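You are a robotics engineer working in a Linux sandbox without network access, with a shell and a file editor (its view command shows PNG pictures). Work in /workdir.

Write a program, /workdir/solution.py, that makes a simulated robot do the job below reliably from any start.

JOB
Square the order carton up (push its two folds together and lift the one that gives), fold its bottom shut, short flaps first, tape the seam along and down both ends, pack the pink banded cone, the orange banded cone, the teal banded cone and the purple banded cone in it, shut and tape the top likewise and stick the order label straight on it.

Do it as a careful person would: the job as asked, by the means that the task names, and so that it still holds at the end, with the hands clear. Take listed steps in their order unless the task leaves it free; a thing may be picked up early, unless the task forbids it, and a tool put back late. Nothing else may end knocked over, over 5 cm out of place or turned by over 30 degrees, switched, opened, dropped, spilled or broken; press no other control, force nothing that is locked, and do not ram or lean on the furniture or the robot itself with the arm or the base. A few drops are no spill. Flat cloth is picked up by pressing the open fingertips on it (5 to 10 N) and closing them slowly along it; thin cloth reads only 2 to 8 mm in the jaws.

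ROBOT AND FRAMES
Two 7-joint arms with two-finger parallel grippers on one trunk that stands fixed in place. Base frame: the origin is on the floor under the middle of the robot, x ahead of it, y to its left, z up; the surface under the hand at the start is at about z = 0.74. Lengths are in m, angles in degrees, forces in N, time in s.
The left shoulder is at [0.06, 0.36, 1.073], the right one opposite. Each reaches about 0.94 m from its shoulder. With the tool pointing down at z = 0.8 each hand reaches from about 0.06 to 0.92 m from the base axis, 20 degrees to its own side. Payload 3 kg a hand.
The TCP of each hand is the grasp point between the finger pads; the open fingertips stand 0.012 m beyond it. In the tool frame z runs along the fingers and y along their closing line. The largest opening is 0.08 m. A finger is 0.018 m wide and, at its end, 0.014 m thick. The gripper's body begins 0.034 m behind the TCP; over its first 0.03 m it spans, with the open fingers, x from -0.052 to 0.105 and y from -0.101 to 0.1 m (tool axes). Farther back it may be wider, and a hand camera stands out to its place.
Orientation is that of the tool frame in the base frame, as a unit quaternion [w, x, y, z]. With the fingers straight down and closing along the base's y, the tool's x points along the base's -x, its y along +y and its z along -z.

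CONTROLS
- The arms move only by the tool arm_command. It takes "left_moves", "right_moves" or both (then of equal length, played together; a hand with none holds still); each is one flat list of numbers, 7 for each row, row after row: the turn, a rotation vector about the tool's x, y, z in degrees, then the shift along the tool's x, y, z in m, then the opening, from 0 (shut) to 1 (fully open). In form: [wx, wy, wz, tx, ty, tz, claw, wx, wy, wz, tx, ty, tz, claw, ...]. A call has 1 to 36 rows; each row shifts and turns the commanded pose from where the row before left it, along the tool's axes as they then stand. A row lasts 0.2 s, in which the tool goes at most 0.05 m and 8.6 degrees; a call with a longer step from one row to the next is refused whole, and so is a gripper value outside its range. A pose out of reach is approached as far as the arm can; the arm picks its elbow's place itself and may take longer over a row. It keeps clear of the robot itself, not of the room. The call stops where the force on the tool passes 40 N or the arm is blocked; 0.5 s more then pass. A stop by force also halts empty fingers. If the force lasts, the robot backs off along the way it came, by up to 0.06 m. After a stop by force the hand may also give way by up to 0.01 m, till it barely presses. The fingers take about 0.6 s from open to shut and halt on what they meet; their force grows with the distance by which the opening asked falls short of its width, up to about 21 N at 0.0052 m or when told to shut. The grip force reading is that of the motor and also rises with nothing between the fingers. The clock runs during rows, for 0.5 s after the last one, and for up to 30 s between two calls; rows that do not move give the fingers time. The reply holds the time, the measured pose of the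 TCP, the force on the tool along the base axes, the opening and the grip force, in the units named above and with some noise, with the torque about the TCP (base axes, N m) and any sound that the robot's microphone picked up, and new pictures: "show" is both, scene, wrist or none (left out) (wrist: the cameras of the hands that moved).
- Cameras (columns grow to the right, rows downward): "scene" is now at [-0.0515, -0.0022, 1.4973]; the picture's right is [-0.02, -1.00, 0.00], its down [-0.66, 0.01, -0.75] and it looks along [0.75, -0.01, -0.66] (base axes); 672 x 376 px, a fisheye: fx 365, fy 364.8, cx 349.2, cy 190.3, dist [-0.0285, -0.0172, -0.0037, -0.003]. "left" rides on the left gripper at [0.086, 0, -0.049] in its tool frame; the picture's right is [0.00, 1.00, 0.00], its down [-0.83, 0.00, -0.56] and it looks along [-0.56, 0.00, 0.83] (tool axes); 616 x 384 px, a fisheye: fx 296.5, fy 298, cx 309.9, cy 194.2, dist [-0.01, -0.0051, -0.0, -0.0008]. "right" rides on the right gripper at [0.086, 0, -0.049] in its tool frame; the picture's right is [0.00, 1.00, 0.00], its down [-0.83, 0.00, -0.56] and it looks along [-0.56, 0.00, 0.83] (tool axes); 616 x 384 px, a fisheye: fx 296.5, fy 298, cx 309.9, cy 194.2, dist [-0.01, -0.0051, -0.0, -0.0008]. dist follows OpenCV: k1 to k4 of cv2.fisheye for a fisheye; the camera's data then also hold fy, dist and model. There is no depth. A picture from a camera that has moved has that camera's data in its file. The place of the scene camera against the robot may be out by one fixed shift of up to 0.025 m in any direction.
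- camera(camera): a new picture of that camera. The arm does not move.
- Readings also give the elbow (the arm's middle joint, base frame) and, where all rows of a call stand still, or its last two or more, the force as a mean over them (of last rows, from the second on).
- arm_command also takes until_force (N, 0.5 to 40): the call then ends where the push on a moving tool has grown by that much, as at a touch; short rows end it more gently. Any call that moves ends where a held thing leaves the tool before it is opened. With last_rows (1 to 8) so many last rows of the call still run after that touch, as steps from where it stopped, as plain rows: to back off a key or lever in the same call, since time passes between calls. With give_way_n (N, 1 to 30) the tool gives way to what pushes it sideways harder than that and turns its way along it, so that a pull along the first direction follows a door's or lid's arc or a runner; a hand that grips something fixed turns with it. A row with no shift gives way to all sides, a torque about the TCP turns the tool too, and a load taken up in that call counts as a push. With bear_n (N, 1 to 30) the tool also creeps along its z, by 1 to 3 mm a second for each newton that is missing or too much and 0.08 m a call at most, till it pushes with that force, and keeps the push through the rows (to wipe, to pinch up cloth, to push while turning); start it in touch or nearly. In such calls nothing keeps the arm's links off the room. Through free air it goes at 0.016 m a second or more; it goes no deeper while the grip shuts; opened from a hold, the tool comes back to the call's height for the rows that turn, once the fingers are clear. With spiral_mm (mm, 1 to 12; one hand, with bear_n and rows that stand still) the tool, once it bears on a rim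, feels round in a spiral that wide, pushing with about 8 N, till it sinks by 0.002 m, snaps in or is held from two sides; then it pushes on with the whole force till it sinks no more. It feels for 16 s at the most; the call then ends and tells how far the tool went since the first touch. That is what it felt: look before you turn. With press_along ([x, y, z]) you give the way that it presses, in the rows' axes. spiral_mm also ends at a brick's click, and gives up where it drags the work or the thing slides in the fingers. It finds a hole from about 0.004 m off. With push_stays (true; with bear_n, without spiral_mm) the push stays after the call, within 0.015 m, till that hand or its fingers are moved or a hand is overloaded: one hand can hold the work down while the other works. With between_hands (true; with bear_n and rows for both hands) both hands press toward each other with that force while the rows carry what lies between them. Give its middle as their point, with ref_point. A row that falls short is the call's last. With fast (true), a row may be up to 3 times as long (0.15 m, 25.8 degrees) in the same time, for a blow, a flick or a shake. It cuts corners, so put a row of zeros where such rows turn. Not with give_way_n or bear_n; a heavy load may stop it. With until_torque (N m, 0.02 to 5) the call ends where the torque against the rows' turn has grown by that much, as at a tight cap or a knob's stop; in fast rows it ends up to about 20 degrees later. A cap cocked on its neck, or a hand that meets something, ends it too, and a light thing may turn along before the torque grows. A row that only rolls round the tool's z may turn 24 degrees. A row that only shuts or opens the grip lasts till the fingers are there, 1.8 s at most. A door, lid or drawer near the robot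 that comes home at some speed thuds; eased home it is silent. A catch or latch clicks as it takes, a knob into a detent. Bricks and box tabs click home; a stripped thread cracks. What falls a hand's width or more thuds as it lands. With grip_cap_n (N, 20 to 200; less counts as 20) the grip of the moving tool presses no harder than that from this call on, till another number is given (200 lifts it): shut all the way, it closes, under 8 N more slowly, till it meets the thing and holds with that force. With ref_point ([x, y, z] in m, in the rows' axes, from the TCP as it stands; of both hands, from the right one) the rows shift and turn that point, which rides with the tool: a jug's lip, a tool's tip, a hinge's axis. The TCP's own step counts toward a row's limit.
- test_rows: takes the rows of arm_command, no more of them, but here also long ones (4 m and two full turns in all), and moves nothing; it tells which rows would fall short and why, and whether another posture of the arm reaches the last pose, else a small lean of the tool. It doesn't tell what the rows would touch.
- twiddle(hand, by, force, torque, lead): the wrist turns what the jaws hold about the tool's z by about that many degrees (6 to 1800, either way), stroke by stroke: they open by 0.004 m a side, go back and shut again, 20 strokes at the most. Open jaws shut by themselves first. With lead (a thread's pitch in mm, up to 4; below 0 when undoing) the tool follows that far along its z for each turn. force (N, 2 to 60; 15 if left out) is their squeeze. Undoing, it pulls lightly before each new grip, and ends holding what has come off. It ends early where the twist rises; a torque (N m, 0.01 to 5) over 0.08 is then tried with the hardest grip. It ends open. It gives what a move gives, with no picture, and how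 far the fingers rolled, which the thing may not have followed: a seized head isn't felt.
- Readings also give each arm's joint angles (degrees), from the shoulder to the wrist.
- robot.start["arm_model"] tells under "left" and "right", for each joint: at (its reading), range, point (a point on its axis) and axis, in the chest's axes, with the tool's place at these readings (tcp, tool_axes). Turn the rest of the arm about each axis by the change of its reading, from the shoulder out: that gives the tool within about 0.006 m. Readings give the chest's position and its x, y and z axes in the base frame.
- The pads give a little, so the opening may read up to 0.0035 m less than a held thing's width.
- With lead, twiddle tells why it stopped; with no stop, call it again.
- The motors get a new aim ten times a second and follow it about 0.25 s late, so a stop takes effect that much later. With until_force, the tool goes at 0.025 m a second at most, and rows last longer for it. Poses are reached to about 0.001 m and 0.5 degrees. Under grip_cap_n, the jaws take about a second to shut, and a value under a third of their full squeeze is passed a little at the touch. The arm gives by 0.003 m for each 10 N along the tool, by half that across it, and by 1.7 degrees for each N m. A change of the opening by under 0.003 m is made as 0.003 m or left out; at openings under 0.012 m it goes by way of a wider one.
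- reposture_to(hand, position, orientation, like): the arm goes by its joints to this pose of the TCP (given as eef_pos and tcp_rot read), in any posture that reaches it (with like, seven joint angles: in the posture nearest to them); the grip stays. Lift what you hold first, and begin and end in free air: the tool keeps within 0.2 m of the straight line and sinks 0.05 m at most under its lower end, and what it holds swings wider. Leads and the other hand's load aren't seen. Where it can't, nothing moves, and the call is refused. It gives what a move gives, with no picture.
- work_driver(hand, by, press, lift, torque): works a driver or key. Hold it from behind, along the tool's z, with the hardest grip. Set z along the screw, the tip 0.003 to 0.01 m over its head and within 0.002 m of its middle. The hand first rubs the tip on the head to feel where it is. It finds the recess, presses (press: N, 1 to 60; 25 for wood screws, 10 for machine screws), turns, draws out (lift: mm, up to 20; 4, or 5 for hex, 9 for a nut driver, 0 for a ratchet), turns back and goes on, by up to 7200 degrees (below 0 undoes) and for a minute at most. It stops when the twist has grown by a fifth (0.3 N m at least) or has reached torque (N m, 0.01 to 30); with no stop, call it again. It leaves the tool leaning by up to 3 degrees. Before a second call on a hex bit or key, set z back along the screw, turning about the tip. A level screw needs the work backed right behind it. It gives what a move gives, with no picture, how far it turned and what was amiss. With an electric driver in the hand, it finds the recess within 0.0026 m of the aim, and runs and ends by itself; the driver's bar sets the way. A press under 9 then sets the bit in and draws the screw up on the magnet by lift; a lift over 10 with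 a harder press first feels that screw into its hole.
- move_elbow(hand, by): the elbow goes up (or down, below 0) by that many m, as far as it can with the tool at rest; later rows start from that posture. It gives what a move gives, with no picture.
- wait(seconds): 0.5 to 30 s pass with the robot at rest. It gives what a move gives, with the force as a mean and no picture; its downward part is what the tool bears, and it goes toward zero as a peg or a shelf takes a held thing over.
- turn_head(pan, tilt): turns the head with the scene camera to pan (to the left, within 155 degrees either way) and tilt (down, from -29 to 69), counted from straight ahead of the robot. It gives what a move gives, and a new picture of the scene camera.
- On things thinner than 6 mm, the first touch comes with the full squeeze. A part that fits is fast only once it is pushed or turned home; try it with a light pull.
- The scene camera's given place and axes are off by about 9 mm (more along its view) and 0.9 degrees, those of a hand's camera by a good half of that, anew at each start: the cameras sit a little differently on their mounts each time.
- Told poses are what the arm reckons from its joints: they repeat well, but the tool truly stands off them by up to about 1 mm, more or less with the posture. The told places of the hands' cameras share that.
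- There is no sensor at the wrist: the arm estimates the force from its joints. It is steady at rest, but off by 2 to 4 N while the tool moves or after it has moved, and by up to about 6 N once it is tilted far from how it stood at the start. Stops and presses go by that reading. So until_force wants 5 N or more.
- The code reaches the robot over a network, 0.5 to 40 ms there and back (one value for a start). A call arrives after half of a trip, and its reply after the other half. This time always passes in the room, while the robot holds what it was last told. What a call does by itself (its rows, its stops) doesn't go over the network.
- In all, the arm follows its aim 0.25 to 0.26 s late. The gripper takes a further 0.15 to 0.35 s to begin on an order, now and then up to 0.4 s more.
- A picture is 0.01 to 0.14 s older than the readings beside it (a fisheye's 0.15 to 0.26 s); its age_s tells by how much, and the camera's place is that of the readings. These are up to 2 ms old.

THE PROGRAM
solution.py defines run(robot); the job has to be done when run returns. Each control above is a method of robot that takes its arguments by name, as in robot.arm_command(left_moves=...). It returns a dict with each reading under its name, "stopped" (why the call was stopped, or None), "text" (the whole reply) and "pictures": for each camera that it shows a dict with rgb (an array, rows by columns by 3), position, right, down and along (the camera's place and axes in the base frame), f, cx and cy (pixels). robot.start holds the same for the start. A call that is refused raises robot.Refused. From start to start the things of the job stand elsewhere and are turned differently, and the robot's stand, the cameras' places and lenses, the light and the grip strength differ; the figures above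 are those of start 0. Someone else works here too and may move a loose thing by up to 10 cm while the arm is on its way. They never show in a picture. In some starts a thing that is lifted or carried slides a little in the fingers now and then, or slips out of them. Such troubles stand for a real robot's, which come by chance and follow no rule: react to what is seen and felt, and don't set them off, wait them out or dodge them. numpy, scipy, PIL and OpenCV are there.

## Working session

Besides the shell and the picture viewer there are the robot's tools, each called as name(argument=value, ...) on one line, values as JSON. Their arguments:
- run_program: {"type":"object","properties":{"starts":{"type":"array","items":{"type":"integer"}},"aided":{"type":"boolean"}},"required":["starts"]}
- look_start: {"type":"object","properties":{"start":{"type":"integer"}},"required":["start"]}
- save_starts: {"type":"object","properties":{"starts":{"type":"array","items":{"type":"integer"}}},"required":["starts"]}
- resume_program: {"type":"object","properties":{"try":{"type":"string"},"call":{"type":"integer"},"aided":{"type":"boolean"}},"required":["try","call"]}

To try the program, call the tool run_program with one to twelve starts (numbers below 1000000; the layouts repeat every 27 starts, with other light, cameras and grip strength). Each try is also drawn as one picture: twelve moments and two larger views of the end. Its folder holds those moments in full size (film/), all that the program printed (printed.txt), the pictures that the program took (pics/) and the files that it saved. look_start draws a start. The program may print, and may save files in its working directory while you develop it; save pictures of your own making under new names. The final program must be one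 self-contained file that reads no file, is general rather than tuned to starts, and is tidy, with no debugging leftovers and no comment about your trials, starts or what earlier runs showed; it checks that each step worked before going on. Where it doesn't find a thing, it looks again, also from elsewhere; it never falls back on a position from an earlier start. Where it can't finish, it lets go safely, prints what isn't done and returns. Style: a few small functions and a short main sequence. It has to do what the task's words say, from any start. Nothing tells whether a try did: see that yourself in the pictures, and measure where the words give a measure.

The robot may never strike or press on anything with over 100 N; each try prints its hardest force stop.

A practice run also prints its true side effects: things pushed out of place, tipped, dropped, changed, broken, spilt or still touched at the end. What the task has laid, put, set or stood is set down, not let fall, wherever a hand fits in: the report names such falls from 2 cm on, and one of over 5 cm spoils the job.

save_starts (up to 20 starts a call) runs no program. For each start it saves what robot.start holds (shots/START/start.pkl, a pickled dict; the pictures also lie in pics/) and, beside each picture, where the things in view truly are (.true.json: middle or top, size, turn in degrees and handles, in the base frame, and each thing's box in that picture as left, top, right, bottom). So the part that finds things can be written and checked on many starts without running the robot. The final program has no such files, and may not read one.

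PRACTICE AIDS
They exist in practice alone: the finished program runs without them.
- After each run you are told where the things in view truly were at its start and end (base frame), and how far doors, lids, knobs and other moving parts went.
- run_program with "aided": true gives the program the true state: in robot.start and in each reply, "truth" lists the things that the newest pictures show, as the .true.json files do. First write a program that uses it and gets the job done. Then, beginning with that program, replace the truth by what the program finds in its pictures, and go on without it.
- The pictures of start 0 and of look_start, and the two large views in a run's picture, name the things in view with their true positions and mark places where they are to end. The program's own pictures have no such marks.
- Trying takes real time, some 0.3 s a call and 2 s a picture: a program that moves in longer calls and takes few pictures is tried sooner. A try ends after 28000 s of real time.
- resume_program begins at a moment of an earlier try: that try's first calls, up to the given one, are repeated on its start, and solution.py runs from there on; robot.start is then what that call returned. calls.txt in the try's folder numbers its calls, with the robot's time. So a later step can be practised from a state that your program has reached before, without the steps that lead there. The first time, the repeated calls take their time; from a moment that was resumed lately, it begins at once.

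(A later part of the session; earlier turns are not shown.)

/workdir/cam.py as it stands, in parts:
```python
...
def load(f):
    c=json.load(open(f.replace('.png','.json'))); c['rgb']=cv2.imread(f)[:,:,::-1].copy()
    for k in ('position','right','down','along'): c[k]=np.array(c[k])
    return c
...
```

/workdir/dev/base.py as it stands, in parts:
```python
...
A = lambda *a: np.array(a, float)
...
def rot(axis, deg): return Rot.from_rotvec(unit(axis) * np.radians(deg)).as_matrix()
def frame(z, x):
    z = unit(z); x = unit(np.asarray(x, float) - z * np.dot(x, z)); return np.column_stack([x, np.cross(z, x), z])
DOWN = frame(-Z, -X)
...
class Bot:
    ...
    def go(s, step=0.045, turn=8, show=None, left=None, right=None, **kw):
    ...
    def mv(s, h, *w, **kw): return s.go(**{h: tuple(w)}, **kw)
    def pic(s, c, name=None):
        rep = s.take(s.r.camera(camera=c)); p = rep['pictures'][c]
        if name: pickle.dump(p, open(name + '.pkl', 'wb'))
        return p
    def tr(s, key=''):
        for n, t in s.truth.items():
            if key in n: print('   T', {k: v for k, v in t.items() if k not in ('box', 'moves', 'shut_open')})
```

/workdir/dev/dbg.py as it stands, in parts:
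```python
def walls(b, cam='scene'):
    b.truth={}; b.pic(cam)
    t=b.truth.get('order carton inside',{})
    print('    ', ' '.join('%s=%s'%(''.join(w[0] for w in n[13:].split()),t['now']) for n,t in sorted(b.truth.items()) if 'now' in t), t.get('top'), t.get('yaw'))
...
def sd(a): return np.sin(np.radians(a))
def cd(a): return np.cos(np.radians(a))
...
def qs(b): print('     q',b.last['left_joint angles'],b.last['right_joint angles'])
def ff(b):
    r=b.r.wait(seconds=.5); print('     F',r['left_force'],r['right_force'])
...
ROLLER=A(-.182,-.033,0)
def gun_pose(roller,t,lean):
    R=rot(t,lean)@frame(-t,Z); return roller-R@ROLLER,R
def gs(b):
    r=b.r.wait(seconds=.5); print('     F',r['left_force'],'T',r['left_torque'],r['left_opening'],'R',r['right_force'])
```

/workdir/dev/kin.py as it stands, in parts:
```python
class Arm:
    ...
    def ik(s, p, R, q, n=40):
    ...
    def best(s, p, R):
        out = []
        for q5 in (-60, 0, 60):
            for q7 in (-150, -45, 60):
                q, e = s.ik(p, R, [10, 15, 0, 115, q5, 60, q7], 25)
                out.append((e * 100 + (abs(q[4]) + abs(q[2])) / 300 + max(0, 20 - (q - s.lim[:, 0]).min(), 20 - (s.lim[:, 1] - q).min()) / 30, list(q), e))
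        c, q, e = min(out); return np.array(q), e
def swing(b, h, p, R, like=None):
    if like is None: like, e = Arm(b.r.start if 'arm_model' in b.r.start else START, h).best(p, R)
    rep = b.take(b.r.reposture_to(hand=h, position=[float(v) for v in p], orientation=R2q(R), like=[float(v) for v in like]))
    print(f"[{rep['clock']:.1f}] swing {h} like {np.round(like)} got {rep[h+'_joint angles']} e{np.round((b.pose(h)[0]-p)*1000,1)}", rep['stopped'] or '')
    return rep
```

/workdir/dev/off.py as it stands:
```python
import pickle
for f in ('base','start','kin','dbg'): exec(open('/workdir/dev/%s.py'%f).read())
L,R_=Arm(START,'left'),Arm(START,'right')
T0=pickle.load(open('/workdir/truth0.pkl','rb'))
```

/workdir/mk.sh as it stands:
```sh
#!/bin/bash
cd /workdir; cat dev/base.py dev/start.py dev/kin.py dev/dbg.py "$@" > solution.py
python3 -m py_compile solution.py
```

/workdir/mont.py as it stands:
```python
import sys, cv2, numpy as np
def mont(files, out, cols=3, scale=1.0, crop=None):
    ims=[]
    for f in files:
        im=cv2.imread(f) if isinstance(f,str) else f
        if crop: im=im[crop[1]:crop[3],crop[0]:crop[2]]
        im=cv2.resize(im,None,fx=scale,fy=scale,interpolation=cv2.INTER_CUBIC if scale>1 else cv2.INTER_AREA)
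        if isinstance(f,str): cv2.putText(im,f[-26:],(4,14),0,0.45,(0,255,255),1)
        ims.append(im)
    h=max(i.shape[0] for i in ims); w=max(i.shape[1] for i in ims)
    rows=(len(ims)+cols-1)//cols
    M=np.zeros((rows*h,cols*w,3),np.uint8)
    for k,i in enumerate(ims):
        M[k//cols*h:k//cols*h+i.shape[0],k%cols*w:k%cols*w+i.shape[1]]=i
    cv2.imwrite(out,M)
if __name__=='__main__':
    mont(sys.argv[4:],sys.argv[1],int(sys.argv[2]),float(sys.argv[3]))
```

resume_program(try="023_start16", call=135, aided=true)

```text
start 16: the program crashed; ended at 176 s after 18 calls; force stops 0; side effects: order carton back bottom is still touched; order carton front bottom is still touched; picture: runs/024_start16/film.png
truly, at the start (base frame, m): pink banded cone middle [0.682, -0.276, 0.787], turned -107.0 degrees; order carton inside top [0.6, 0.175, 0.818], turned -90.0 degrees; orange banded cone middle [0.563, -0.308, 0.787], turned 139.0 degrees; teal banded cone middle [0.482, -0.264, 0.787], turned 120.0 degrees; purple banded cone middle [0.495, -0.177, 0.787], turned -10.0 degrees; order label middle [0.765, -0.175, 0.815], turned -90.0 degrees; order carton left wall middle [0.655, 0.205, 0.748], turned to 2.0 degrees (shut 90.0, open 0.0); order carton left bottom flap middle [0.56, 0.205, 0.748], turned to 0.0 degrees (shut 90.0, open 0.0); order carton front bottom flap middle [0.556, 0.175, 0.742], turned to 0.0 degrees (shut 90.0, open 0.0); order carton back wall middle [0.655, 0.025, 0.751], turned to 178.0 degrees (shut 90.0, open 0.0); order carton back bottom flap middle [0.556, 0.025, 0.751], turned to 0.0 degrees (shut 90.0, open 0.0); order carton left top flap middle [0.75, 0.205, 0.748], turned to 0.0 degrees (shut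 90.0, open 0.0); order carton front top flap middle [0.754, 0.175, 0.742], turned to 0.0 degrees (shut 90.0, open 0.0); order carton right wall middle [0.655, -0.005, 0.744], turned to 2.0 degrees (shut 90.0, open 0.0); order carton right bottom flap middle [0.56, -0.005, 0.744], turned to -0.0 degrees (shut 90.0, open 0.0); order carton back top flap middle [0.754, 0.025, 0.751], turned to 0.0 degrees (shut 90.0, open 0.0)
truly, at the end (base frame, m): order carton middle [0.571, 0.12, 0.876], turned -150.0 degrees; pink banded cone middle [0.682, -0.276, 0.787], turned -107.0 degrees; order carton inside top [0.61, 0.054, 0.931], turned -150.0 degrees; orange banded cone middle [0.563, -0.308, 0.787], turned 139.0 degrees; teal banded cone middle [0.482, -0.264, 0.787], turned 120.0 degrees; purple banded cone middle [0.495, -0.177, 0.787], turned -10.0 degrees; order label middle [0.765, -0.175, 0.815], turned -90.0 degrees; order carton left bottom flap middle [0.667, 0.089, 0.924], turned to 104.0 degrees (shut 90.0, open 0.0); order carton front bottom flap middle [0.59, 0.088, 0.946], turned to 76.6 degrees (shut 90.0, open 0.0); order carton left wall middle [0.7, 0.106, 0.876], turned to 87.3 degrees (shut 90.0, open 0.0); order carton back bottom flap middle [0.624, 0.017, 0.946], turned to 77.1 degrees (shut 90.0, open 0.0); order carton back wall middle [0.643, -0.016, 0.876], turned to 92.7 degrees (shut 90.0, open 0.0); order carton right bottom flap middle [0.548, 0.016, 0.924], turned to 104.0 degrees (shut 90.0, open 0.0); order carton left top flap middle [0.7, 0.106, 0.781], turned to -1.0 degrees (shut 90.0, open 0.0); order carton right wall middle [0.515, -0.002, 0.876], turned to 87.3 degrees (shut 90.0, open 0.0); order carton front top flap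 middle [0.572, 0.12, 0.778], turned to 0.5 degrees (shut 90.0, open 0.0)
truly, parts that move: order carton left wall turns from 90 (shut) to 0 (open) degrees: 2 at the start, 2 to 95.1 on the way, 87.3 at the end; order carton left bottom flap turns from 90 (shut) to 0 (open) degrees: 0 at the start, 0 to 172 on the way, 104 at the end; order carton front bottom flap turns from 90 (shut) to 0 (open) degrees: 0 at the start, 0 to 83.3 on the way, 76.6 at the end; order carton back wall turns from 90 (shut) to 0 (open) degrees: 178 at the start, 84.9 to 178 on the way, 92.7 at the end; order carton back bottom flap turns from 90 (shut) to 0 (open) degrees: 0 at the start, -0.5 to 83 on the way, 77.1 at the end; order carton left top flap turns from 90 (shut) to 0 (open) degrees: 0 at the start, -1.1 to 0 on the way, -1 at the end; order carton front top flap turns from 90 (shut) to 0 (open) degrees: 0 at the start, 0 to 0.6 on the way, 0.5 at the end; order carton right wall turns from 90 (shut) to 0 (open) degrees: 2 at the start, 2 to 95.1 on the way, 87.3 at the end
 -1.1  1.5] o0.0796 g0.1  
[153.9] r p[ 0.5631 -0.1006  1.0726] e[-0.4 -0.1  0.4] a0.0 F[-0.1  0.  -1.1] o0.08 g0.1  
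[155.7] swing left like [ 20. -11.   0. 136.  28.  38. -59.] got [20.2, -11.1, 0.2, 135.6, 28.6, 37.4, -59.7] e[ 0.7 -0.5 -0.2] 
[157.5] swing right like [  20.   26.    0.   82.   27.   78. -107.] got [19.4, 26.2, 1.3, 81.6, 26.7, 78.5, -106.6] e[-0.4  0.1 -0.3] 
[159.2] l p[0.5526 0.1456 1.006 ] e[-1.1  1.1  0.3] a0.1 F[ 1.3 -1.   1.6] o0.0796 g0.0  
[159.2] r p[ 0.662  -0.0416  1.0056] e[ 0.7 -0.1 -0.1] a0.4 F[-2.2 -0.1 -1.4] o0.08 g0.0  
[161.1] l p[0.5882 0.0846 0.958 ] e[ 1.  -1.9  4.2] a0.6 F[ 3.7 -4.6  8.2] o0.0796 g0.1  
[161.1] r p[0.6264 0.0191 0.9587] e[-1.4  2.6  4.9] a0.2 F[-3.1  4.7  9.3] o0.08 g0.0  
     F [3.8, -4.6, 7.8] [-3.0, 5.3, 9.0]
     bbf=83.0 btf=0.2 bw=92.7 fbf=83.3 ftf=0.4 lbf=107.5 lw=87.3 rbf=108.1 rw=87.3 [0.61, 0.054, 0.931] -150.0
[164.5] l p[0.5642 0.1267 1.0838] e[-0.3  0.9 -3.8] a0.2 F[ 0.9 -1.9  0.2] o0.0796 g0.0  
[164.5] r p[ 0.6512 -0.0252  1.0832] e[ 0.7 -2.4 -4.4] a0.1 F[-2.8 -1.4 -1.3] o0.08 g0.1  
     bbf=42.7 btf=0.6 bw=92.7 fbf=42.8 ftf=0.5 lbf=105.6 lw=87.3 rbf=105.8 rw=87.3 [0.61, 0.054, 0.931] -150.0
     box [0.6075 0.052  0.937 ] 30.3
[166.2] l p[0.5509 0.3801 1.1014] e[0.9 0.1 1.4] a0.5 F[ 1.8 -1.3  1.4] o0.0796 g0.0  
[168.6] swing right like [  36.   44.    0.   58.    0.   78. -174.] got [34.5, 44.1, 3.1, 57.9, -2.1, 77.9, -173.3] e[-0.2  0.8 -0.6] 
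[169.5] r p[0.6727 0.0895 0.9923] e[ 0.4 -0.3  0.3] a0.3 F[-0.7  1.1  0.8] o0.08 g0.1  
[172.3] r p[0.6732 0.0895 0.9597] e[ 0.9 -0.3 17.7] a0.5 F[-2.4 -0.7  8.1] o0.08 g0.0 stopped in row 2 (right hand): the force on the tool changed by as much as was asked; the commanded pose now l 
     F [1.5, -1.1, 0.3] [-1.5, 0.7, 9.2]
     bbf=77.1 bw=92.6 fbf=76.6 ftf=0.6 lbf=104.1 ltf=-1.0 lw=87.4 rbf=104.0 rw=87.4 [0.61, 0.054, 0.931] -150.0
[175.9] swing left like [ -5. -13.  -0. 144.  -0.  49.  -5.] got [-3.1, -12.7, -2.1, 144.2, -0.8, 48.4, -4.3] e[-0.2 -0.2  0.4] 
Traceback (most recent call last):
  File "solution.py", line 160, in run
    swing(b,'left',A(.5,.4,1.0),DOWN); b.pic('left'); g=b.truth['red tape gun']; print(g)
                                                        ~~~~~~~^^^^^^^^^^^^^^^^
KeyError: 'red tape gun'
```

```bash
cd /workdir && ls runs/024_start16/pics | tail -3; tail -4 runs/024_start16/calls.txt; grep -h -i "gun" runs/009_start16/printed.txt runs/008_start16/printed.txt | cut -c1-250 | head; head -20 runs/009_start16/printed.txt | cut -c1-200; python3 -c "
import pickle
T=pickle.load(open('truth0.pkl','rb'))
for s in T: print(s,T[s].get('red tape gun',{}).get('centre'),T[s].get('red tape gun',{}).get('yaw'),end='; ')
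"; python3 mont.py v/a.png 2 1.2 $(ls runs/024_start16/pics/*png | tail -2)
```

```text
188_scene.png
190_left.json
190_left.png
150 173.3 s wait
151 173.4 s camera
152 175.9 s reposture_to
153 176.0 s camera
   T {'name': 'red tape gun', 'centre': [0.655, 0.386, 0.798], 'size': [0.307, 0.125, 0.058], 'yaw': 2.0, 'tilt': 0, 'foot_top_z': [0.768, 0.828], 'handles': [[0.562, 0.365, 0.799]]}
   T {'name': 'red tape gun', 'centre': [0.583, 0.099, 1.058], 'size': [0.307, 0.125, 0.058], 'yaw': -29.0, 'tilt': 90, 'foot_top_z': [0.904, 1.212], 'handles': [[0.6, 0.1, 1.151]]}
[3.0] l p[0.5493 0.3605 1.0007] e[-0.7  0.5  0.7] a0.3 F[ 0.9 -1.4  1.2] o0.08 g0.1 q[6.1, -4.8, -6.2, 135.3, -0.4, 49.4, 0.1]  
[3.0] r p[ 0.4497 -0.3999  1.0505] e[-0.3  0.1  0.5] a0.3 F[0.2 0.9 1.3] o0.08 g0.1 q[-0.7, -26.2, -5.0, 148.4, -2.4, 57.8, -3.7]  
[4.3] l p[0.6146 0.3659 0.8694] e[ 1.5 -0.2  0.4] a0.1 F[-0.1 -2.2  0.7] o0.0481 g0.1 q[5.1, 19.0, -5.7, 126.4, 3.0, 34.7, -0.7]  
[5.7] l p[0.6122 0.3666 0.7699] e[-0.9  0.5 -1.1] a0.2 F[0.3 0.1 1.2] o0.0481 g0.0 q[3.8, 32.1, -3.9, 124.8, 5.0, 23.2, -2.2]  
[7.3] l p[0.6121 0.3666 0.77  ] e[-0.1  0.   0.1] a0.1 F[0.3 0.1 0.8] o0.0219 g30.3 q[3.6, 32.1, -3.8, 124.9, 5.1, 23.2, -2.3]  
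[8.4] l p[0.6131 0.3661 0.7995] e[-0.   0.   0.5] a0.5 F[ 0.3 -1.8 -4.6] o0.0219 g29.5 q[4.1, 28.1, -4.3, 125.4, 4.6, 27.0, -1.8]  
   T {'name': 'red tape gun', 'centre': [0.655, 0.386, 0.798], 'size': [0.307, 0.125, 0.058], 'yaw': 2.0, 'tilt': 0, 'foot_top_z': [0.768, 0.828], 'handles': [[0.562, 0.365, 0.799]]}
[0.04, 0.45, 0.15]
[10.8] l p[0.611  0.3655 1.0678] e[-2.1 -0.6 -1.2] a0.5 F[ 0.1 -1.2 -4.7] o0.0219 g29.7 q[5.4, 0.5, -6.0, 118.5, 0.0, 60.7, 1.8]  
[16.3] l p[0.6002 0.0998 1.1   ] e[ 0.2 -0.2  0. ] a0.5 F[ 4.9  1.9 -4.6] o0.0219 g29.5 q[3.5, 11.5, 3.0, 122.0, 94.0, 84.7, 45.8]  
   T {'name': 'red tape gun', 'centre': [0.583, 0.099, 1.058], 'size': [0.307, 0.125, 0.058], 'yaw': -29.0, 'tilt': 90, 'foot_top_z': [0.904, 1.212], 'handles': [[0.6, 0.1, 1.151]]}
[0.0, 0.1, -0.25]
0 [0.549, 0.434, 0.769] 1.0; 1 [0.524, 0.422, 0.769] 2.0; 2 [0.615, 0.429, 0.769] -3.0; 3 [0.713, 0.419, 0.769] 2.0; 4 [0.638, 0.273, 0.769] 2.0; 5 None None; 6 None None; 7 None None; 8 [0.664, 0.392, 0.769] 2.0; 9 [0.657, 0.328, 0.769] 2.0; 10 None None; 11 [0.617, 0.289, 0.769] 0.0; 12 None None; 13 None None; 14 [0.655, 0.424, 0.769] -6.0; 15 None None; 16 None None; 17 None None; 18 None None; 19 None None; 20 [0.608, 0.435, 0.769] 3.0; 21 None None; 22 [0.637, 0.325, 0.769] -3.0; 23 [0.577, 0.434, 0.769] 0.0; 24 [0.661, 0.414, 0.769] 1.0; 25 [0.604, 0.407, 0.769] -1.0; 26 None None; 
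```

View /workdir/v/a.png

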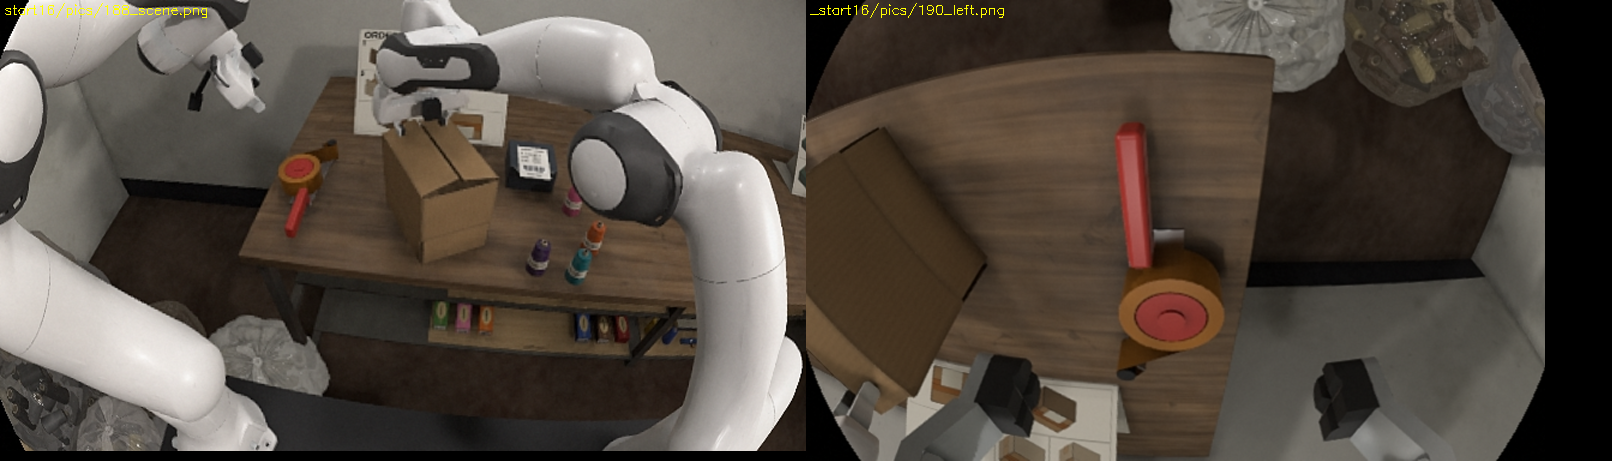

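```bash
cd /workdir && cat > dev/e14.py <<'EOF'
def run(robot):
    b = Bot(robot)
    c=A(.6075,.052,.937); s=rot(Z,30.3)@X; t=np.cross(Z,s)
    RH=frame(-Z,s); h=c+s*.075
    b.mv('right',h+Z*.03,RH,1); b.mv('right',None,None,.6); b.mv('right',h+Z*.008,RH,.6,step=.005); ff(b); walls(b)
    G=rot(Z,2); p=A(.6125,.3665,.77)
    b.mv('left',p+Z*.06,G@DOWN,.8); b.mv('left',p,G@DOWN,.8); b.mv('left',None,None,0); b.mv('left',p+Z*.25,None); gs(b)
    q,R=gun_pose(c-s*.15-Z*.055,t,-20)
    swing(b,'left',q+t*.15+Z*.05,R); b.mv('left',q,R); gs(b); qs(b); b.pic('scene')
    b.mv('left',*gun_pose(c-s*.123-Z*.055,t,-20),step=.01); gs(b)
    b.mv('left',*gun_pose(c-s*.119-Z*.055,t,-20),step=.01); gs(b); b.pic('scene')
    b.mv('left',*gun_pose(c-s*.116-Z*.055,t,-20),step=.01); gs(b)
    for z in (-.04,-.02,-.003):
        b.mv('left',*gun_pose(c-s*.116+Z*z,t,-20),step=.005); gs(b); b.pic('scene')
    b.go(left=[gun_pose(c+(-s*.109)+(-s*cd(a)+Z*sd(a))*.010,t,-20) for a in (30,60,90)],step=.005); gs(b); b.pic('scene')
    b.mv('left',*gun_pose(c-s*.07+Z*.013,t,-20),step=.005); gs(b); b.pic('scene'); print(b.last['text']); print([n for n in b.truth])
EOF
./mk.sh dev/e14.py
```

```text
(no output)
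```

resume_program(try="024_start16", call=152, aided=true)

```text
start 16: the program crashed; ended at 189 s after 11 calls; force stops 0; side effects: order carton back bottom is still touched; order carton front bottom is still touched; order gun is still touched; picture: runs/025_start16/film.png
truly, at the start (base frame, m): pink banded cone middle [0.682, -0.276, 0.787], turned -107.0 degrees; order carton inside top [0.6, 0.175, 0.818], turned -90.0 degrees; orange banded cone middle [0.563, -0.308, 0.787], turned 139.0 degrees; teal banded cone middle [0.482, -0.264, 0.787], turned 120.0 degrees; purple banded cone middle [0.495, -0.177, 0.787], turned -10.0 degrees; order label middle [0.765, -0.175, 0.815], turned -90.0 degrees; order carton left wall middle [0.655, 0.205, 0.748], turned to 2.0 degrees (shut 90.0, open 0.0); order carton left bottom flap middle [0.56, 0.205, 0.748], turned to 0.0 degrees (shut 90.0, open 0.0); order carton front bottom flap middle [0.556, 0.175, 0.742], turned to 0.0 degrees (shut 90.0, open 0.0); order carton back wall middle [0.655, 0.025, 0.751], turned to 178.0 degrees (shut 90.0, open 0.0); order carton back bottom flap middle [0.556, 0.025, 0.751], turned to 0.0 degrees (shut 90.0, open 0.0); order carton left top flap middle [0.75, 0.205, 0.748], turned to 0.0 degrees (shut 90.0, open 0.0); order carton front top flap middle [0.754, 0.175, 0.742], turned to 0.0 degrees (shut 90.0, open 0.0); order carton right wall middle [0.655, -0.005, 0.744], turned to 2.0 degrees (shut 90.0, open 0.0); order carton right bottom flap middle [0.56, -0.005, 0.744], turned to -0.0 degrees (shut 90.0, open 0.0); order carton back top flap middle [0.754, 0.025, 0.751], turned to 0.0 degrees (shut 90.0, open 0.0)
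truly, at the end (base frame, m): order carton middle [0.571, 0.12, 0.876], turned -150.0 degrees; pink banded cone middle [0.682, -0.276, 0.787], turned -107.0 degrees; order carton inside top [0.61, 0.054, 0.931], turned -150.0 degrees; orange banded cone middle [0.563, -0.308, 0.787], turned 139.0 degrees; teal banded cone middle [0.482, -0.264, 0.787], turned 120.0 degrees; purple banded cone middle [0.495, -0.177, 0.787], turned -10.0 degrees; order label middle [0.765, -0.175, 0.815], turned -90.0 degrees; order carton left bottom flap middle [0.666, 0.089, 0.926], turned to 101.1 degrees (shut 90.0, open 0.0); red tape gun middle [0.654, 0.386, 1.017], turned 2.0 degrees; order carton left wall middle [0.699, 0.106, 0.876], turned to 87.4 degrees (shut 90.0, open 0.0); order carton front bottom flap middle [0.59, 0.087, 0.937], turned to 90.6 degrees (shut 90.0, open 0.0); order carton back bottom flap middle [0.623, 0.018, 0.937], turned to 90.6 degrees (shut 90.0, open 0.0); order carton back wall middle [0.643, -0.015, 0.876], turned to 92.6 degrees (shut 90.0, open 0.0); order carton right bottom flap middle [0.548, 0.016, 0.926], turned to 101.4 degrees (shut 90.0, open 0.0); order carton left top flap middle [0.699, 0.107, 0.781], turned to -1.0 degrees (shut 90.0, open 0.0); order carton right wall middle [0.515, -0.002, 0.876], turned to 87.4 degrees (shut 90.0, open 0.0)
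truly, parts that move: order carton left wall turns from 90 (shut) to 0 (open) degrees: 2 at the start, 2 to 87.4 on the way, 87.4 at the end; order carton left bottom flap turns from 90 (shut) to 0 (open) degrees: 0 at the start, 0 to 108.8 on the way, 101.1 at the end; order carton front bottom flap turns from 90 (shut) to 0 (open) degrees: 0 at the start, 0 to 90.6 on the way, 90.6 at the end; order carton back wall turns from 90 (shut) to 0 (open) degrees: 178 at the start, 92.6 to 178 on the way, 92.6 at the end; order carton back bottom flap turns from 90 (shut) to 0 (open) degrees: 0 at the start, -0.5 to 90.6 on the way, 90.6 at the end; order carton left top flap turns from 90 (shut) to 0 (open) degrees: 0 at the start, -1 to 0 on the way, -1 at the end; order carton front top flap turns from 90 (shut) to 0 (open) degrees: 0 at the start, 0 to 0.8 on the way, 0.8 at the end; order carton right wall turns from 90 (shut) to 0 (open) degrees: 2 at the start, 2 to 87.4 on the way, 87.4 at the end
[176.7] r p[0.6721 0.0889 0.9643] e[-0.2 -0.9 -2.7] a0.3 F[ 1.  -0.7  6.5] o0.08 g0.6  
[177.8] r p[0.6722 0.0896 0.9649] e[0.1 0.7 0.6] a0.3 F[-0.1  1.6  6.5] o0.0486 g1.7  
[179.1] r p[0.6717 0.0899 0.9507] e[-0.6  0.1  5.7] a0.3 F[-2.4 -1.8 16.8] o0.0469 g0.0  
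     F [0.8, -0.4, 0.9] [-2.5, -2.1, 17.0]
     bbf=90.6 bw=92.6 fbf=90.6 ftf=0.8 lbf=101.1 ltf=-1.0 lw=87.4 rbf=101.5 rw=87.4 [0.61, 0.054, 0.931] -150.0
[181.7] l p[0.612  0.3655 0.8297] e[-0.5 -1.  -0.3] a0.5 F[ 0.3 -2.4  0.8] o0.0636 g0.2  
[182.8] l p[0.613  0.3665 0.7702] e[0.5 0.  0.2] a0.5 F[-1.1 -1.3 -0.8] o0.0636 g0.2  
[185.1] l p[0.6129 0.3662 0.7708] e[-0.1 -0.3  0.6] a0.2 F[-1.6 -1.9  3.7] o0.0219 g29.3  
[187.6] l p[0.6132 0.3663 1.0188] e[ 0.7 -0.2 -1.2] a0.2 F[ 1.5 -2.2 -3.1] o0.0219 g29.9  
     F [1.4, -2.2, -3.1] T [0.01, 0.53, 0.21] 0.0219 R [-3.5, 0.7, 15.9]
Traceback (most recent call last):
  File "solution.py", line 154, in run
    swing(b,'left',q+t*.15+Z*.05,R); b.mv('left',q,R); gs(b); qs(b); b.pic('scene')
    ~~~~~^^^^^^^^^^^^^^^^^^^^^^^^^^
  File "solution.py", line 106, in swing
    rep = b.take(b.r.reposture_to(hand=h, position=[float(v) for v in p], orientation=R2q(R), like=[float(v) for v in like]))
                 ~~~~~~~~~~~~~~~~^^^^^^^^^^^^^^^^^^^^^^^^^^^^^^^^^^^^^^^^^^^^^^^^^^^^^^^^^^^^^^^^^^^^^^^^^^^^^^^^^^^^^^^^^^^
Refused: it found no way there; nothing moved
```

```bash
cd /workdir && cat > dev/s1.py <<'EOF'
exec(open('/workdir/dev/off.py').read())
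def margin(arm,q): return min((q-arm.lim[:,0]).min(),(arm.lim[:,1]-q).min())
def chain(arm,P):
    q,e=arm.best(*P[len(P)//2]); out=[None]*len(P); k=len(P)//2
    for rng in (range(k,len(P)),range(k,-1,-1)):
        qq=q
        for i in rng: qq,e=arm.ik(P[i][0],P[i][1],qq,25); out[i]=(qq,e)
    return out
def gp(roller,t,lean,g):
    R=rot(t,lean)@frame(-t,Z); return roller-R@ROLLER,R@rot(Y,-g)
for top in (.937,.865):
  for xc,yc in ((.5,.05),(.56,.05),(.62,.05),(.56,-.05)):
    for psi in (0,15,30):
      for g in (0,15):
        c=A(xc,yc,top); s=rot(Z,psi)@X; t=np.cross(Z,s)
        P=[gp(c-s*.15-Z*.055,t,-20,g),gp(c-s*.12-Z*.05,t,0,g),gp(c-s*.11+Z*.015,t,0,g),gp(c+Z*.015,t,10,g),gp(c+s*.11+Z*.015,t,30,g),gp(c+s*.122,t,55,g),gp(c+s*.122-Z*.06,t,55,g)]
        o=chain(L,P)
        print(top,xc,yc,psi,g,' '.join('%3d%s'%(margin(L,q),'!' if e>.003 else ' ') for q,e in o),np.round(o[0][0]),np.round(o[-1][0]))
print(gp(A(0,0,0),Y,0,15)[1])
EOF
python3 dev/s1.py
```

```text
0.937 0.5 0.05 0 0   4!   9   12   35   35    8   13  [ 35. -37.  -1. 170. 118.  69.  12.] [  9.  45.   0.  84.  96.  83. 106.]
0.937 0.5 0.05 0 15   4!  11   15   39   26    4!   4  [ 48. -45.  -1. 170. 120.  42.  20.] [  9.  51.  -0.  70.  81.  89. 115.]
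0.937 0.5 0.05 15 0   4!   9   13   29   41   16   21  [ 54. -27.  -0. 170. 155.  57.  -6.] [  6.  34.   0. 101. 105.  75.  98.]
0.937 0.5 0.05 15 15   4!  14   17   33   29    6   11  [ 59. -30.   0. 165. 160.  32.  -7.] [  5.  38.   0.  92.  88.  79. 107.]
0.937 0.5 0.05 30 0   4!   4!   4!  26   45   24   29  [ 64. -16.  -2. 162. 160.  57. -22.] [  3.  24.  -0. 116. 117.  70.  89.]
0.937 0.5 0.05 30 15   4!   4!  11   31   33   12   18  [ 57. -18.   7. 155. 160.  34. -28.] [  2.  26.   0. 109.  98.  70. 100.]
0.937 0.56 0.05 0 0   4   19   21   46   30    4!   4  [ 26. -22.   0. 169. 112.  76.  10.] [  9.  57.   0.  63.  94.  82. 115.]
0.937 0.56 0.05 0 15   5   20   24   49   21    4!   4! [ 36. -31.   0. 169. 113.  53.  19.] [  8.  73.  -1.  32.  81.  92. 115.]
0.937 0.56 0.05 15 0   8   17   20   39   37   10   14  [ 44. -19.   0. 165. 145.  61.  -1.] [  6.  44.   0.  85. 103.  74. 104.]
0.937 0.56 0.05 15 15  14   21   24   42   25    4!   4  [ 51. -23.   0. 160. 149.  36.   1.] [  4.  49.   0.  73.  86.  80. 115.]
0.937 0.56 0.05 30 0   4!   7   11   32   44   19   24  [ 55. -10.  -1. 156. 160.  56. -16.] [  3.  33.   0. 103. 115.  67.  94.]
0.937 0.56 0.05 30 15   4!  13   23   40   30    7   13  [ 53. -12.   3. 149. 160.  33. -22.] [  2.  35.   0.  95.  96.  70. 106.]
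0.937 0.62 0.05 0 0  14   29   31   57   23    4!   4! [ 21. -12.   0. 160. 108.  79.  10.] [  8.  74.   0.  35.  92.  82. 115.]
0.937 0.62 0.05 0 15  13   30   34   48   13    4!   4! [ 28. -20.   0. 160. 107.  58.  19.] [  6.  86.   3.  10.  77.  93. 115.]
0.937 0.62 0.05 15 0  16   26   29   50   31    4!   6  [ 37. -11.   0. 158. 137.  64.   2.] [  5.  56.   0.  64. 101.  73. 113.]
0.937 0.62 0.05 15 15  20   29   32   50   20    4!   4! [ 44. -16.   0. 154. 139.  40.   6.] [  4.  67.  -1.  42.  85.  81. 115.]
0.937 0.62 0.05 30 0   4!  13   18   35   40   13   18  [ 48.  -4.  -0. 149. 160.  56. -11.] [  3.  42.   0.  87. 113.  65. 100.]
0.937 0.62 0.05 30 15   4!  22   31   49   25    4!   6  [ 50.  -6.   1. 142. 160.  32. -15.] [  2.  46.   0.  78.  94.  69. 113.]
0.937 0.56 -0.05 0 0  15   28   30   53   28    4!   4! [ 43. -11.   0. 158. 128.  68.   5.] [ 17.  64.   0.  51.  97.  75. 115.]
0.937 0.56 -0.05 0 15  18   30   33   49   17    4!   4! [ 50. -17.   0. 156. 129.  45.  11.] [ 15.  83.   0.  17.  81.  86. 115.]
0.937 0.56 -0.05 15 0   7   21   26   41   37    9   14  [ 55.  -6.   0. 151. 157.  57.  -7.] [ 15.  47.   0.  79. 109.  67. 105.]
0.937 0.56 -0.05 15 15   4!  31   37   51   23    4!   4! [ 59.  -8.   0. 145. 160.  34.  -8.] [ 13.  52.   0.  68.  90.  72. 115.]
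0.937 0.56 -0.05 30 0   4!   4!   4!  20   39   21   26  [ 61.   3.   0. 141. 160.  54. -21.] [ 13.  35.   0.  99. 123.  60.  92.]
0.937 0.56 -0.05 30 15   4!   4!   7   41   30    7   13  [ 63.   2.  -1. 133. 160.  32. -30.] [ 11.  37.   0.  92. 102.  62. 106.]
0.865 0.5 0.05 0 0   4!  10   11   34   42   13   17  [ 31. -13.  -0. 170. 120.  81.  -5.] [  9.  52.   0.  81.  96.  83. 101.]
0.865 0.5 0.05 0 15   4!  11   12   37   33    4    8  [ 43. -27.  -1. 170. 128.  55.   3.] [  9.  58.   0.  68.  81.  88. 111.]
0.865 0.5 0.05 15 0   4!   9   10   27   48   22   26  [ 51.  -9.  -0. 170. 155.  74. -13.] [  6.  42.   0.  98. 106.  77.  92.]
0.865 0.5 0.05 15 15   4!  13   14   31   37   12   16  [ 58. -17.  -0. 168. 160.  48. -13.] [  5.  45.   0.  89.  89.  79. 102.]
0.865 0.5 0.05 30 0   4!   4!   4!  24   42   30   35  [ 63.  -2.  -1. 164. 160.  72. -21.] [  3.  33.  -0. 114. 119.  73.  83.]
0.865 0.5 0.05 30 15   4!   4!   5   28   42   19   25  [ 64.  -7.   0. 159. 160.  48. -26.] [  2.  34.   0. 108. 100.  71.  94.]
0.865 0.56 0.05 0 0   7   20   20   45   36    5    7  [ 24.  -4.   0. 167. 113.  83.  -4.] [  9.  65.   0.  58.  95.  83. 111.]
0.865 0.56 0.05 0 15   5   20   22   48   28    4!   4! [ 33. -16.   0. 168. 119.  60.   4.] [  8.  84.   0.  23.  80.  92. 115.]
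0.865 0.56 0.05 15 0   9   17   18   38   43   15   19  [ 42.  -3.   0. 165. 146.  74. -10.] [  6.  52.   0.  82. 104.  75.  99.]
0.865 0.56 0.05 15 15  11   20   22   41   33    5    8  [ 49. -11.   0. 162. 153.  49.  -7.] [  4.  56.   0.  71.  87.  79. 110.]
0.865 0.56 0.05 30 0   4!   5    8   28   44   25   30  [ 54.   2.   0. 157. 160.  69. -18.] [  3.  41.   0. 101. 117.  70.  89.]
0.865 0.56 0.05 30 15   4!   9   15   37   38   14   19  [ 56.  -2.   0. 152. 160.  46. -22.] [  2.  43.   0.  93.  98.  71. 100.]
0.865 0.62 0.05 0 0  16   30   31   57   29    4!   4! [ 20.   3.   0. 157. 109.  83.  -1.] [  8.  79.   0.  35.  93.  82. 115.]
0.865 0.62 0.05 0 15  14   30   32   56   19    5!   4! [ 27.  -8.   0. 160. 113.  63.   6.] [  6.  91.   4.  11.  75.  92. 115.]
0.865 0.62 0.05 15 0  17   27   27   49   38    6    9  [ 35.   2.   0. 157. 138.  74.  -6.] [  5.  64.   0.  60. 102.  73. 109.]
0.865 0.62 0.05 15 15  19   29   30   51   27    4!   4! [ 42.  -4.   0. 155. 144.  51.  -3.] [  4.  77.  -0.  35.  85.  81. 115.]
0.865 0.62 0.05 30 0   4!  11   14   32   46   19   23  [ 47.   7.   0. 149. 160.  67. -14.] [  3.  50.   0.  85. 115.  67.  95.]
0.865 0.62 0.05 30 15   4!  16   23   47   33    7   11  [ 50.   3.  -0. 145. 160.  44. -17.] [  2.  53.   0.  76.  95.  70. 108.]
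0.865 0.56 -0.05 0 0  17   28   29   52   34    4!   4! [ 41.   3.   0. 157. 129.  77.  -4.] [ 17.  74.   0.  44.  98.  75. 115.]
0.865 0.56 -0.05 0 15  17   30   31   55   24    4!   4! [ 48.  -5.   0. 156. 134.  54.   0.] [ 13.  69.   6.  48.  78.  79. 115.]
0.865 0.56 -0.05 15 0   6   19   22   38   44   15   18  [ 54.   6.   0. 151. 158.  69. -12.] [ 14.  55.   0.  76. 110.  68. 100.]
0.865 0.56 -0.05 15 15   4!  25   32   50   30    4!   6  [ 58.   1.  -0. 147. 160.  45. -12.] [ 13.  59.   0.  65.  92.  72. 113.]
0.865 0.56 -0.05 30 0   4!   4!   4!  17   35   27   31  [ 59.  12.   3. 142. 160.  64. -21.] [ 13.  43.   0.  96. 125.  64.  87.]
0.865 0.56 -0.05 30 15   4!   4!   4!  32   38   14   18  [ 63.  10.  -1. 136. 160.  42. -27.] [ 11.  45.   0.  90. 105.  64. 100.]
[[ 0.     -1.      0.    ]
 [-0.2588  0.     -0.9659]
 [ 0.9659  0.     -0.2588]]
```

```bash
cd /workdir && tail -2 runs/025_start16/calls.txt; cat > dev/e14.py <<'EOF'
def run(robot):
    b = Bot(robot); b.claw={'left':0,'right':.6}
    c=A(.6075,.052,.937); s=rot(Z,30.3)@X; t=np.cross(Z,s)
    swing(b,'left',*gun_pose(c-s*.06+t*.17+Z*.03,t,0))
    b.mv('left',*gun_pose(c-s*.14+t*.1+Z*.02,t,0)); b.mv('left',*gun_pose(c-s*.14-Z*.055,t,0)); gs(b); qs(b); b.pic('scene')
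    b.mv('left',*gun_pose(c-s*.123-Z*.055,t,0),step=.01); gs(b)
    b.mv('left',*gun_pose(c-s*.119-Z*.055,t,0),step=.01); gs(b); b.pic('scene')
    b.mv('left',*gun_pose(c-s*.116-Z*.055,t,0),step=.01); gs(b)
    for z in (-.04,-.02,-.003):
        b.mv('left',*gun_pose(c-s*.116+Z*z,t,0),step=.005); gs(b); b.pic('scene')
    b.go(left=[gun_pose(c+(-s*.108)+(-s*cd(a)+Z*sd(a))*.011,t,0) for a in (30,60,90)],step=.005); gs(b); b.pic('scene')
    b.mv('left',*gun_pose(c-s*.07+Z*.013,t,0),step=.005); gs(b); b.pic('scene'); print(b.last['text']); print([n for n in b.truth]); b.tr('tape')
EOF
./mk.sh dev/e14.py
```

```text
161 187.6 s arm_command
162 188.6 s wait
```

resume_program(try="025_start16", call=162, aided=true)

```text
start 16: the program ran to its end; ended at 213 s after 27 calls; force stops 2, the hardest at 40 N; side effects: order carton back bottom is still touched; order carton front bottom is still touched; order gun is still touched; picture: runs/026_start16/film.png
truly, at the start (base frame, m): pink banded cone middle [0.682, -0.276, 0.787], turned -107.0 degrees; order carton inside top [0.6, 0.175, 0.818], turned -90.0 degrees; orange banded cone middle [0.563, -0.308, 0.787], turned 139.0 degrees; teal banded cone middle [0.482, -0.264, 0.787], turned 120.0 degrees; purple banded cone middle [0.495, -0.177, 0.787], turned -10.0 degrees; order label middle [0.765, -0.175, 0.815], turned -90.0 degrees; order carton left wall middle [0.655, 0.205, 0.748], turned to 2.0 degrees (shut 90.0, open 0.0); order carton left bottom flap middle [0.56, 0.205, 0.748], turned to 0.0 degrees (shut 90.0, open 0.0); order carton front bottom flap middle [0.556, 0.175, 0.742], turned to 0.0 degrees (shut 90.0, open 0.0); order carton back wall middle [0.655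, 0.025, 0.751], turned to 178.0 degrees (shut 90.0, open 0.0); order carton back bottom flap middle [0.556, 0.025, 0.751], turned to 0.0 degrees (shut 90.0, open 0.0); order carton left top flap middle [0.75, 0.205, 0.748], turned to 0.0 degrees (shut 90.0, open 0.0); order carton front top flap middle [0.754, 0.175, 0.742], turned to 0.0 degrees (shut 90.0, open 0.0); order carton right wall middle [0.655, -0.005, 0.744], turned to 2.0 degrees (shut 90.0, open 0.0); order carton right bottom flap middle [0.56, -0.005, 0.744], turned to -0.0 degrees (shut 90.0, open 0.0); order carton back top flap middle [0.754, 0.025, 0.751], turned to 0.0 degrees (shut 90.0, open 0.0)
truly, at the end (base frame, m): order carton middle [0.585, 0.106, 0.876], turned -149.0 degrees; pink banded cone middle [0.682, -0.276, 0.787], turned -107.0 degrees; order carton inside top [0.624, 0.04, 0.931], turned -149.0 degrees; orange banded cone middle [0.563, -0.308, 0.787], turned 139.0 degrees; teal banded cone middle [0.482, -0.264, 0.787], turned 120.0 degrees; purple banded cone middle [0.495, -0.177, 0.787], turned -10.0 degrees; order label middle [0.765, -0.175, 0.815], turned -90.0 degrees; order carton left bottom flap middle [0.68, 0.075, 0.927], turned to 99.7 degrees (shut 90.0, open 0.0); red tape gun middle [0.466, -0.041, 1.034], turned -58.0 degrees; order carton front bottom flap middle [0.604, 0.074, 0.946], turned to 76.1 degrees (shut 90.0, open 0.0); order carton back bottom flap middle [0.639, 0.003, 0.946], turned to 75.8 degrees (shut 90.0, open 0.0); order carton left wall middle [0.713, 0.093, 0.876], turned to 87.4 degrees (shut 90.0, open 0.0); order carton back wall middle [0.658, -0.029, 0.876], turned to 92.6 degrees (shut 90.0, open 0.0); order carton right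 bottom flap middle [0.563, 0.001, 0.927], turned to 99.1 degrees (shut 90.0, open 0.0); order carton left top flap middle [0.714, 0.094, 0.782], turned to -1.0 degrees (shut 90.0, open 0.0); order carton right wall middle [0.53, -0.017, 0.876], turned to 87.4 degrees (shut 90.0, open 0.0)
truly, parts that move: order carton left wall turns from 90 (shut) to 0 (open) degrees: 2 at the start, 2 to 87.4 on the way, 87.4 at the end; order carton left bottom flap turns from 90 (shut) to 0 (open) degrees: 0 at the start, 0 to 104 on the way, 99.7 at the end; order carton front bottom flap turns from 90 (shut) to 0 (open) degrees: 0 at the start, 0 to 90.6 on the way, 76.1 at the end; order carton back wall turns from 90 (shut) to 0 (open) degrees: 178 at the start, 92.6 to 178 on the way, 92.6 at the end; order carton back bottom flap turns from 90 (shut) to 0 (open) degrees: 0 at the start, 0 to 90.6 on the way, 75.8 at the end; order carton left top flap turns from 90 (shut) to 0 (open) degrees: 0 at the start, -1 to 0 on the way, -1 at the end; order carton front top flap turns from 90 (shut) to 0 (open) degrees: 0 at the start, 0 to 0.8 on the way, 0.8 at the end; order carton right wall turns from 90 (shut) to 0 (open) degrees: 2 at the start, 2 to 87.4 on the way, 87.4 at the end
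 0.4721 -0.02    1.0728] e[-6.8  3.2 -6.2] a2.2 F[ -6.2   1.9 -18. ] o0.0219 g29.8  
     F [-6.0, 1.8, -18.2] T [-0.67, -0.86, 0.1] 0.0219 R [0.0, 0.1, 3.4]
[206.1] l p[ 0.4721 -0.02    1.0728] e[ -6.8   3.2 -26.2] a2.2 F[ -5.9   1.6 -18.1] o0.0219 g29.9  
     F [-5.9, 1.7, -18.1] T [-0.67, -0.85, 0.11] 0.0219 R [0.0, 0.3, 3.4]
[207.9] l p[ 0.4722 -0.02    1.0728] e[ -6.7   3.2 -43.2] a2.2 F[ -5.9   1.8 -18.2] o0.0219 g29.7  
     F [-5.9, 1.5, -18.2] T [-0.6, -0.81, 0.14] 0.0219 R [0.2, 0.1, 3.4]
[209.7] l p[ 0.4722 -0.02    1.0729] e[-13.6  -0.9 -57.1] a2.2 F[ -5.9   1.6 -18.2] o0.0219 g30.4  
     F [-5.8, 1.7, -18.2] T [-0.65, -0.83, 0.11] 0.0219 R [-0.1, 0.1, 3.3]
[211.5] l p[ 0.4722 -0.0201  1.0729] e[-46.4 -20.1 -59.1] a2.2 F[ -5.8   1.8 -18.1] o0.0219 g30.4  
     F [-5.8, 1.7, -18.2] T [-0.64, -0.83, 0.11] 0.0219 R [0.2, 0.1, 3.4]
clock: 211.5
left_eef_pos: [0.4722, -0.0201, 1.0729]
left_tcp_rot: [0.354, 0.6, -0.35, 0.627]
left_force: [-5.8, 1.8, -18.1]
left_torque: [-0.63, -0.82, 0.1]
left_opening: 0.0219
left_finger_force: 30.4
left_joint angles: [19.9, -6.4, 16.9, 147.3, 152.4, 57.3, 17.9]
left_elbow: [0.0919, 0.3229, 1.396]
left hand out of reach, approached as far as the arm can: row 1 (row 1: the arm would meet the other arm; short by 0.005 m and 0.0 degrees)
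right_eef_pos: [0.6857, 0.0747, 0.9646]
right_tcp_rot: [0.0, 0.969, 0.247, 0.007]
right_force: [0.1, 0.2, 3.4]
right_torque: [0.07, -0.03, -0.03]
right_opening: 0.0485
right_finger_force: 1.3
right_joint angles: [32.2, 45.8, 4.1, 65.8, -3.5, 67.8, -172.2]
right_elbow: [0.297, -0.203, 1.234]
left joints allow a turn about the tool's z of: [20.0, 0.0]
the right forearm leant on something, up to 13 N
chest position: [0.0, 0.0002, 1.0731]
chest axes: [[1.0, 0.0, 0.0], [0.0, 1.0, 0.0], [0.0, 0.0, 1.0]]
head pan, tilt: [8.0, 48.0]
hardest press of base, trunk or arm so far: 35 N
stops so far: 4, the hardest at 40 N
['order carton', 'pink banded cone', 'order carton inside', 'orange banded cone', 'teal banded cone', 'purple banded cone', 'order label', 'order carton left bottom flap', 'red tape gun', 'order carton left wall', 'order carton front bottom flap', 'order carton back bottom flap', 'order carton back wall', 'order carton right bottom flap', 'order carton left top flap', 'order carton right wall']
   T {'name': 'red tape gun', 'centre': [0.466, -0.041, 1.034], 'size': [0.307, 0.125, 0.058], 'yaw': -58.0, 'tilt': 111, 'foot_top_z': [0.88, 1.189], 'handles': [[0.463, -0.004, 1.122]]}
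```

```bash
cd /workdir && head -14 runs/026_start16/printed.txt | cut -c1-260; python3 mont.py v/a.png 2 1.2 $(ls runs/026_start16/pics/*scene.png | head -2)
```

```text
[192.7] swing left like [ 15. -37.   0. 164. 121.  55.  44.] got [15.4, -37.0, -0.4, 163.6, 121.2, 55.2, 43.0] e[ 0.3 -0.6 -0.1] 
[193.8] l p[0.4074 0.0515 1.139 ] e[-0.3  0.4  0. ] a0.6 F[ 3.1  1.  -5.4] o0.0219 g29.7  
[194.9] l p[0.431  0.0114 1.1071] e[-27.1  46.7  43.1] a1.0 F[ 2.6 -0.5 -3.7] o0.0219 g30.4 stopped in row 3 (left hand): the force on the tool passed its limit at 40 N (the readings are from after the  
     F [2.9, -0.8, -4.2] T [0.13, 0.01, 0.15] 0.0219 R [-2.1, 0.1, 8.4]
     q [21.4, -20.6, 16.5, 155.0, 151.3, 52.1, 24.5] [33.2, 46.1, 4.4, 66.7, -3.5, 67.0, -172.3]
[197.2] l p[0.4408 0.004  1.0921] e[-32.   30.7  28.1] a3.9 F[ 1.2  2.5 -6.5] o0.022 g29.7 stopped in row 4 (right hand): the arm was blocked (hand on something outside); the commanded pose is now the  
     F [2.3, 0.6, -5.6] T [-0.1, -0.12, 0.05] 0.0219 R [-3.0, -1.2, 5.8]
[199.4] l p[ 0.4476 -0.0024  1.0867] e[-28.7  22.3  22.7] a4.8 F[-0.3  4.2 -4.7] o0.0219 g29.4 stopped in row 4 (left hand): the force on the tool passed its limit at 40 N (the readings are from after the  
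     F [2.9, 1.2, -5.0] T [0.09, 0.02, 0.03] 0.0219 R [-2.2, 0.3, 4.4]
[201.8] l p[ 0.4601 -0.011   1.0731] e[-18.8  12.2   9.1] a4.7 F[ 2.9  1.6 -4.3] o0.0219 g29.3 stopped in row 5 (right hand): the arm was blocked (hand on something outside); the commanded pose is now the  
     F [3.4, 1.1, -4.6] T [0.12, -0.17, -0.04] 0.0219 R [-1.8, 0.2, 4.4]
[204.3] l p[ 0.4721 -0.02    1.0728] e[-6.8  3.2 -6.2] a2.2 F[ -6.2   1.9 -18. ] o0.0219 g29.8  
     F [-6.0, 1.8, -18.2] T [-0.67, -0.86, 0.1] 0.0219 R [0.0, 0.1, 3.4]
[206.1] l p[ 0.4721 -0.02    1.0728] e[ -6.8   3.2 -26.2] a2.2 F[ -5.9   1.6 -18.1] o0.0219 g29.9  
```

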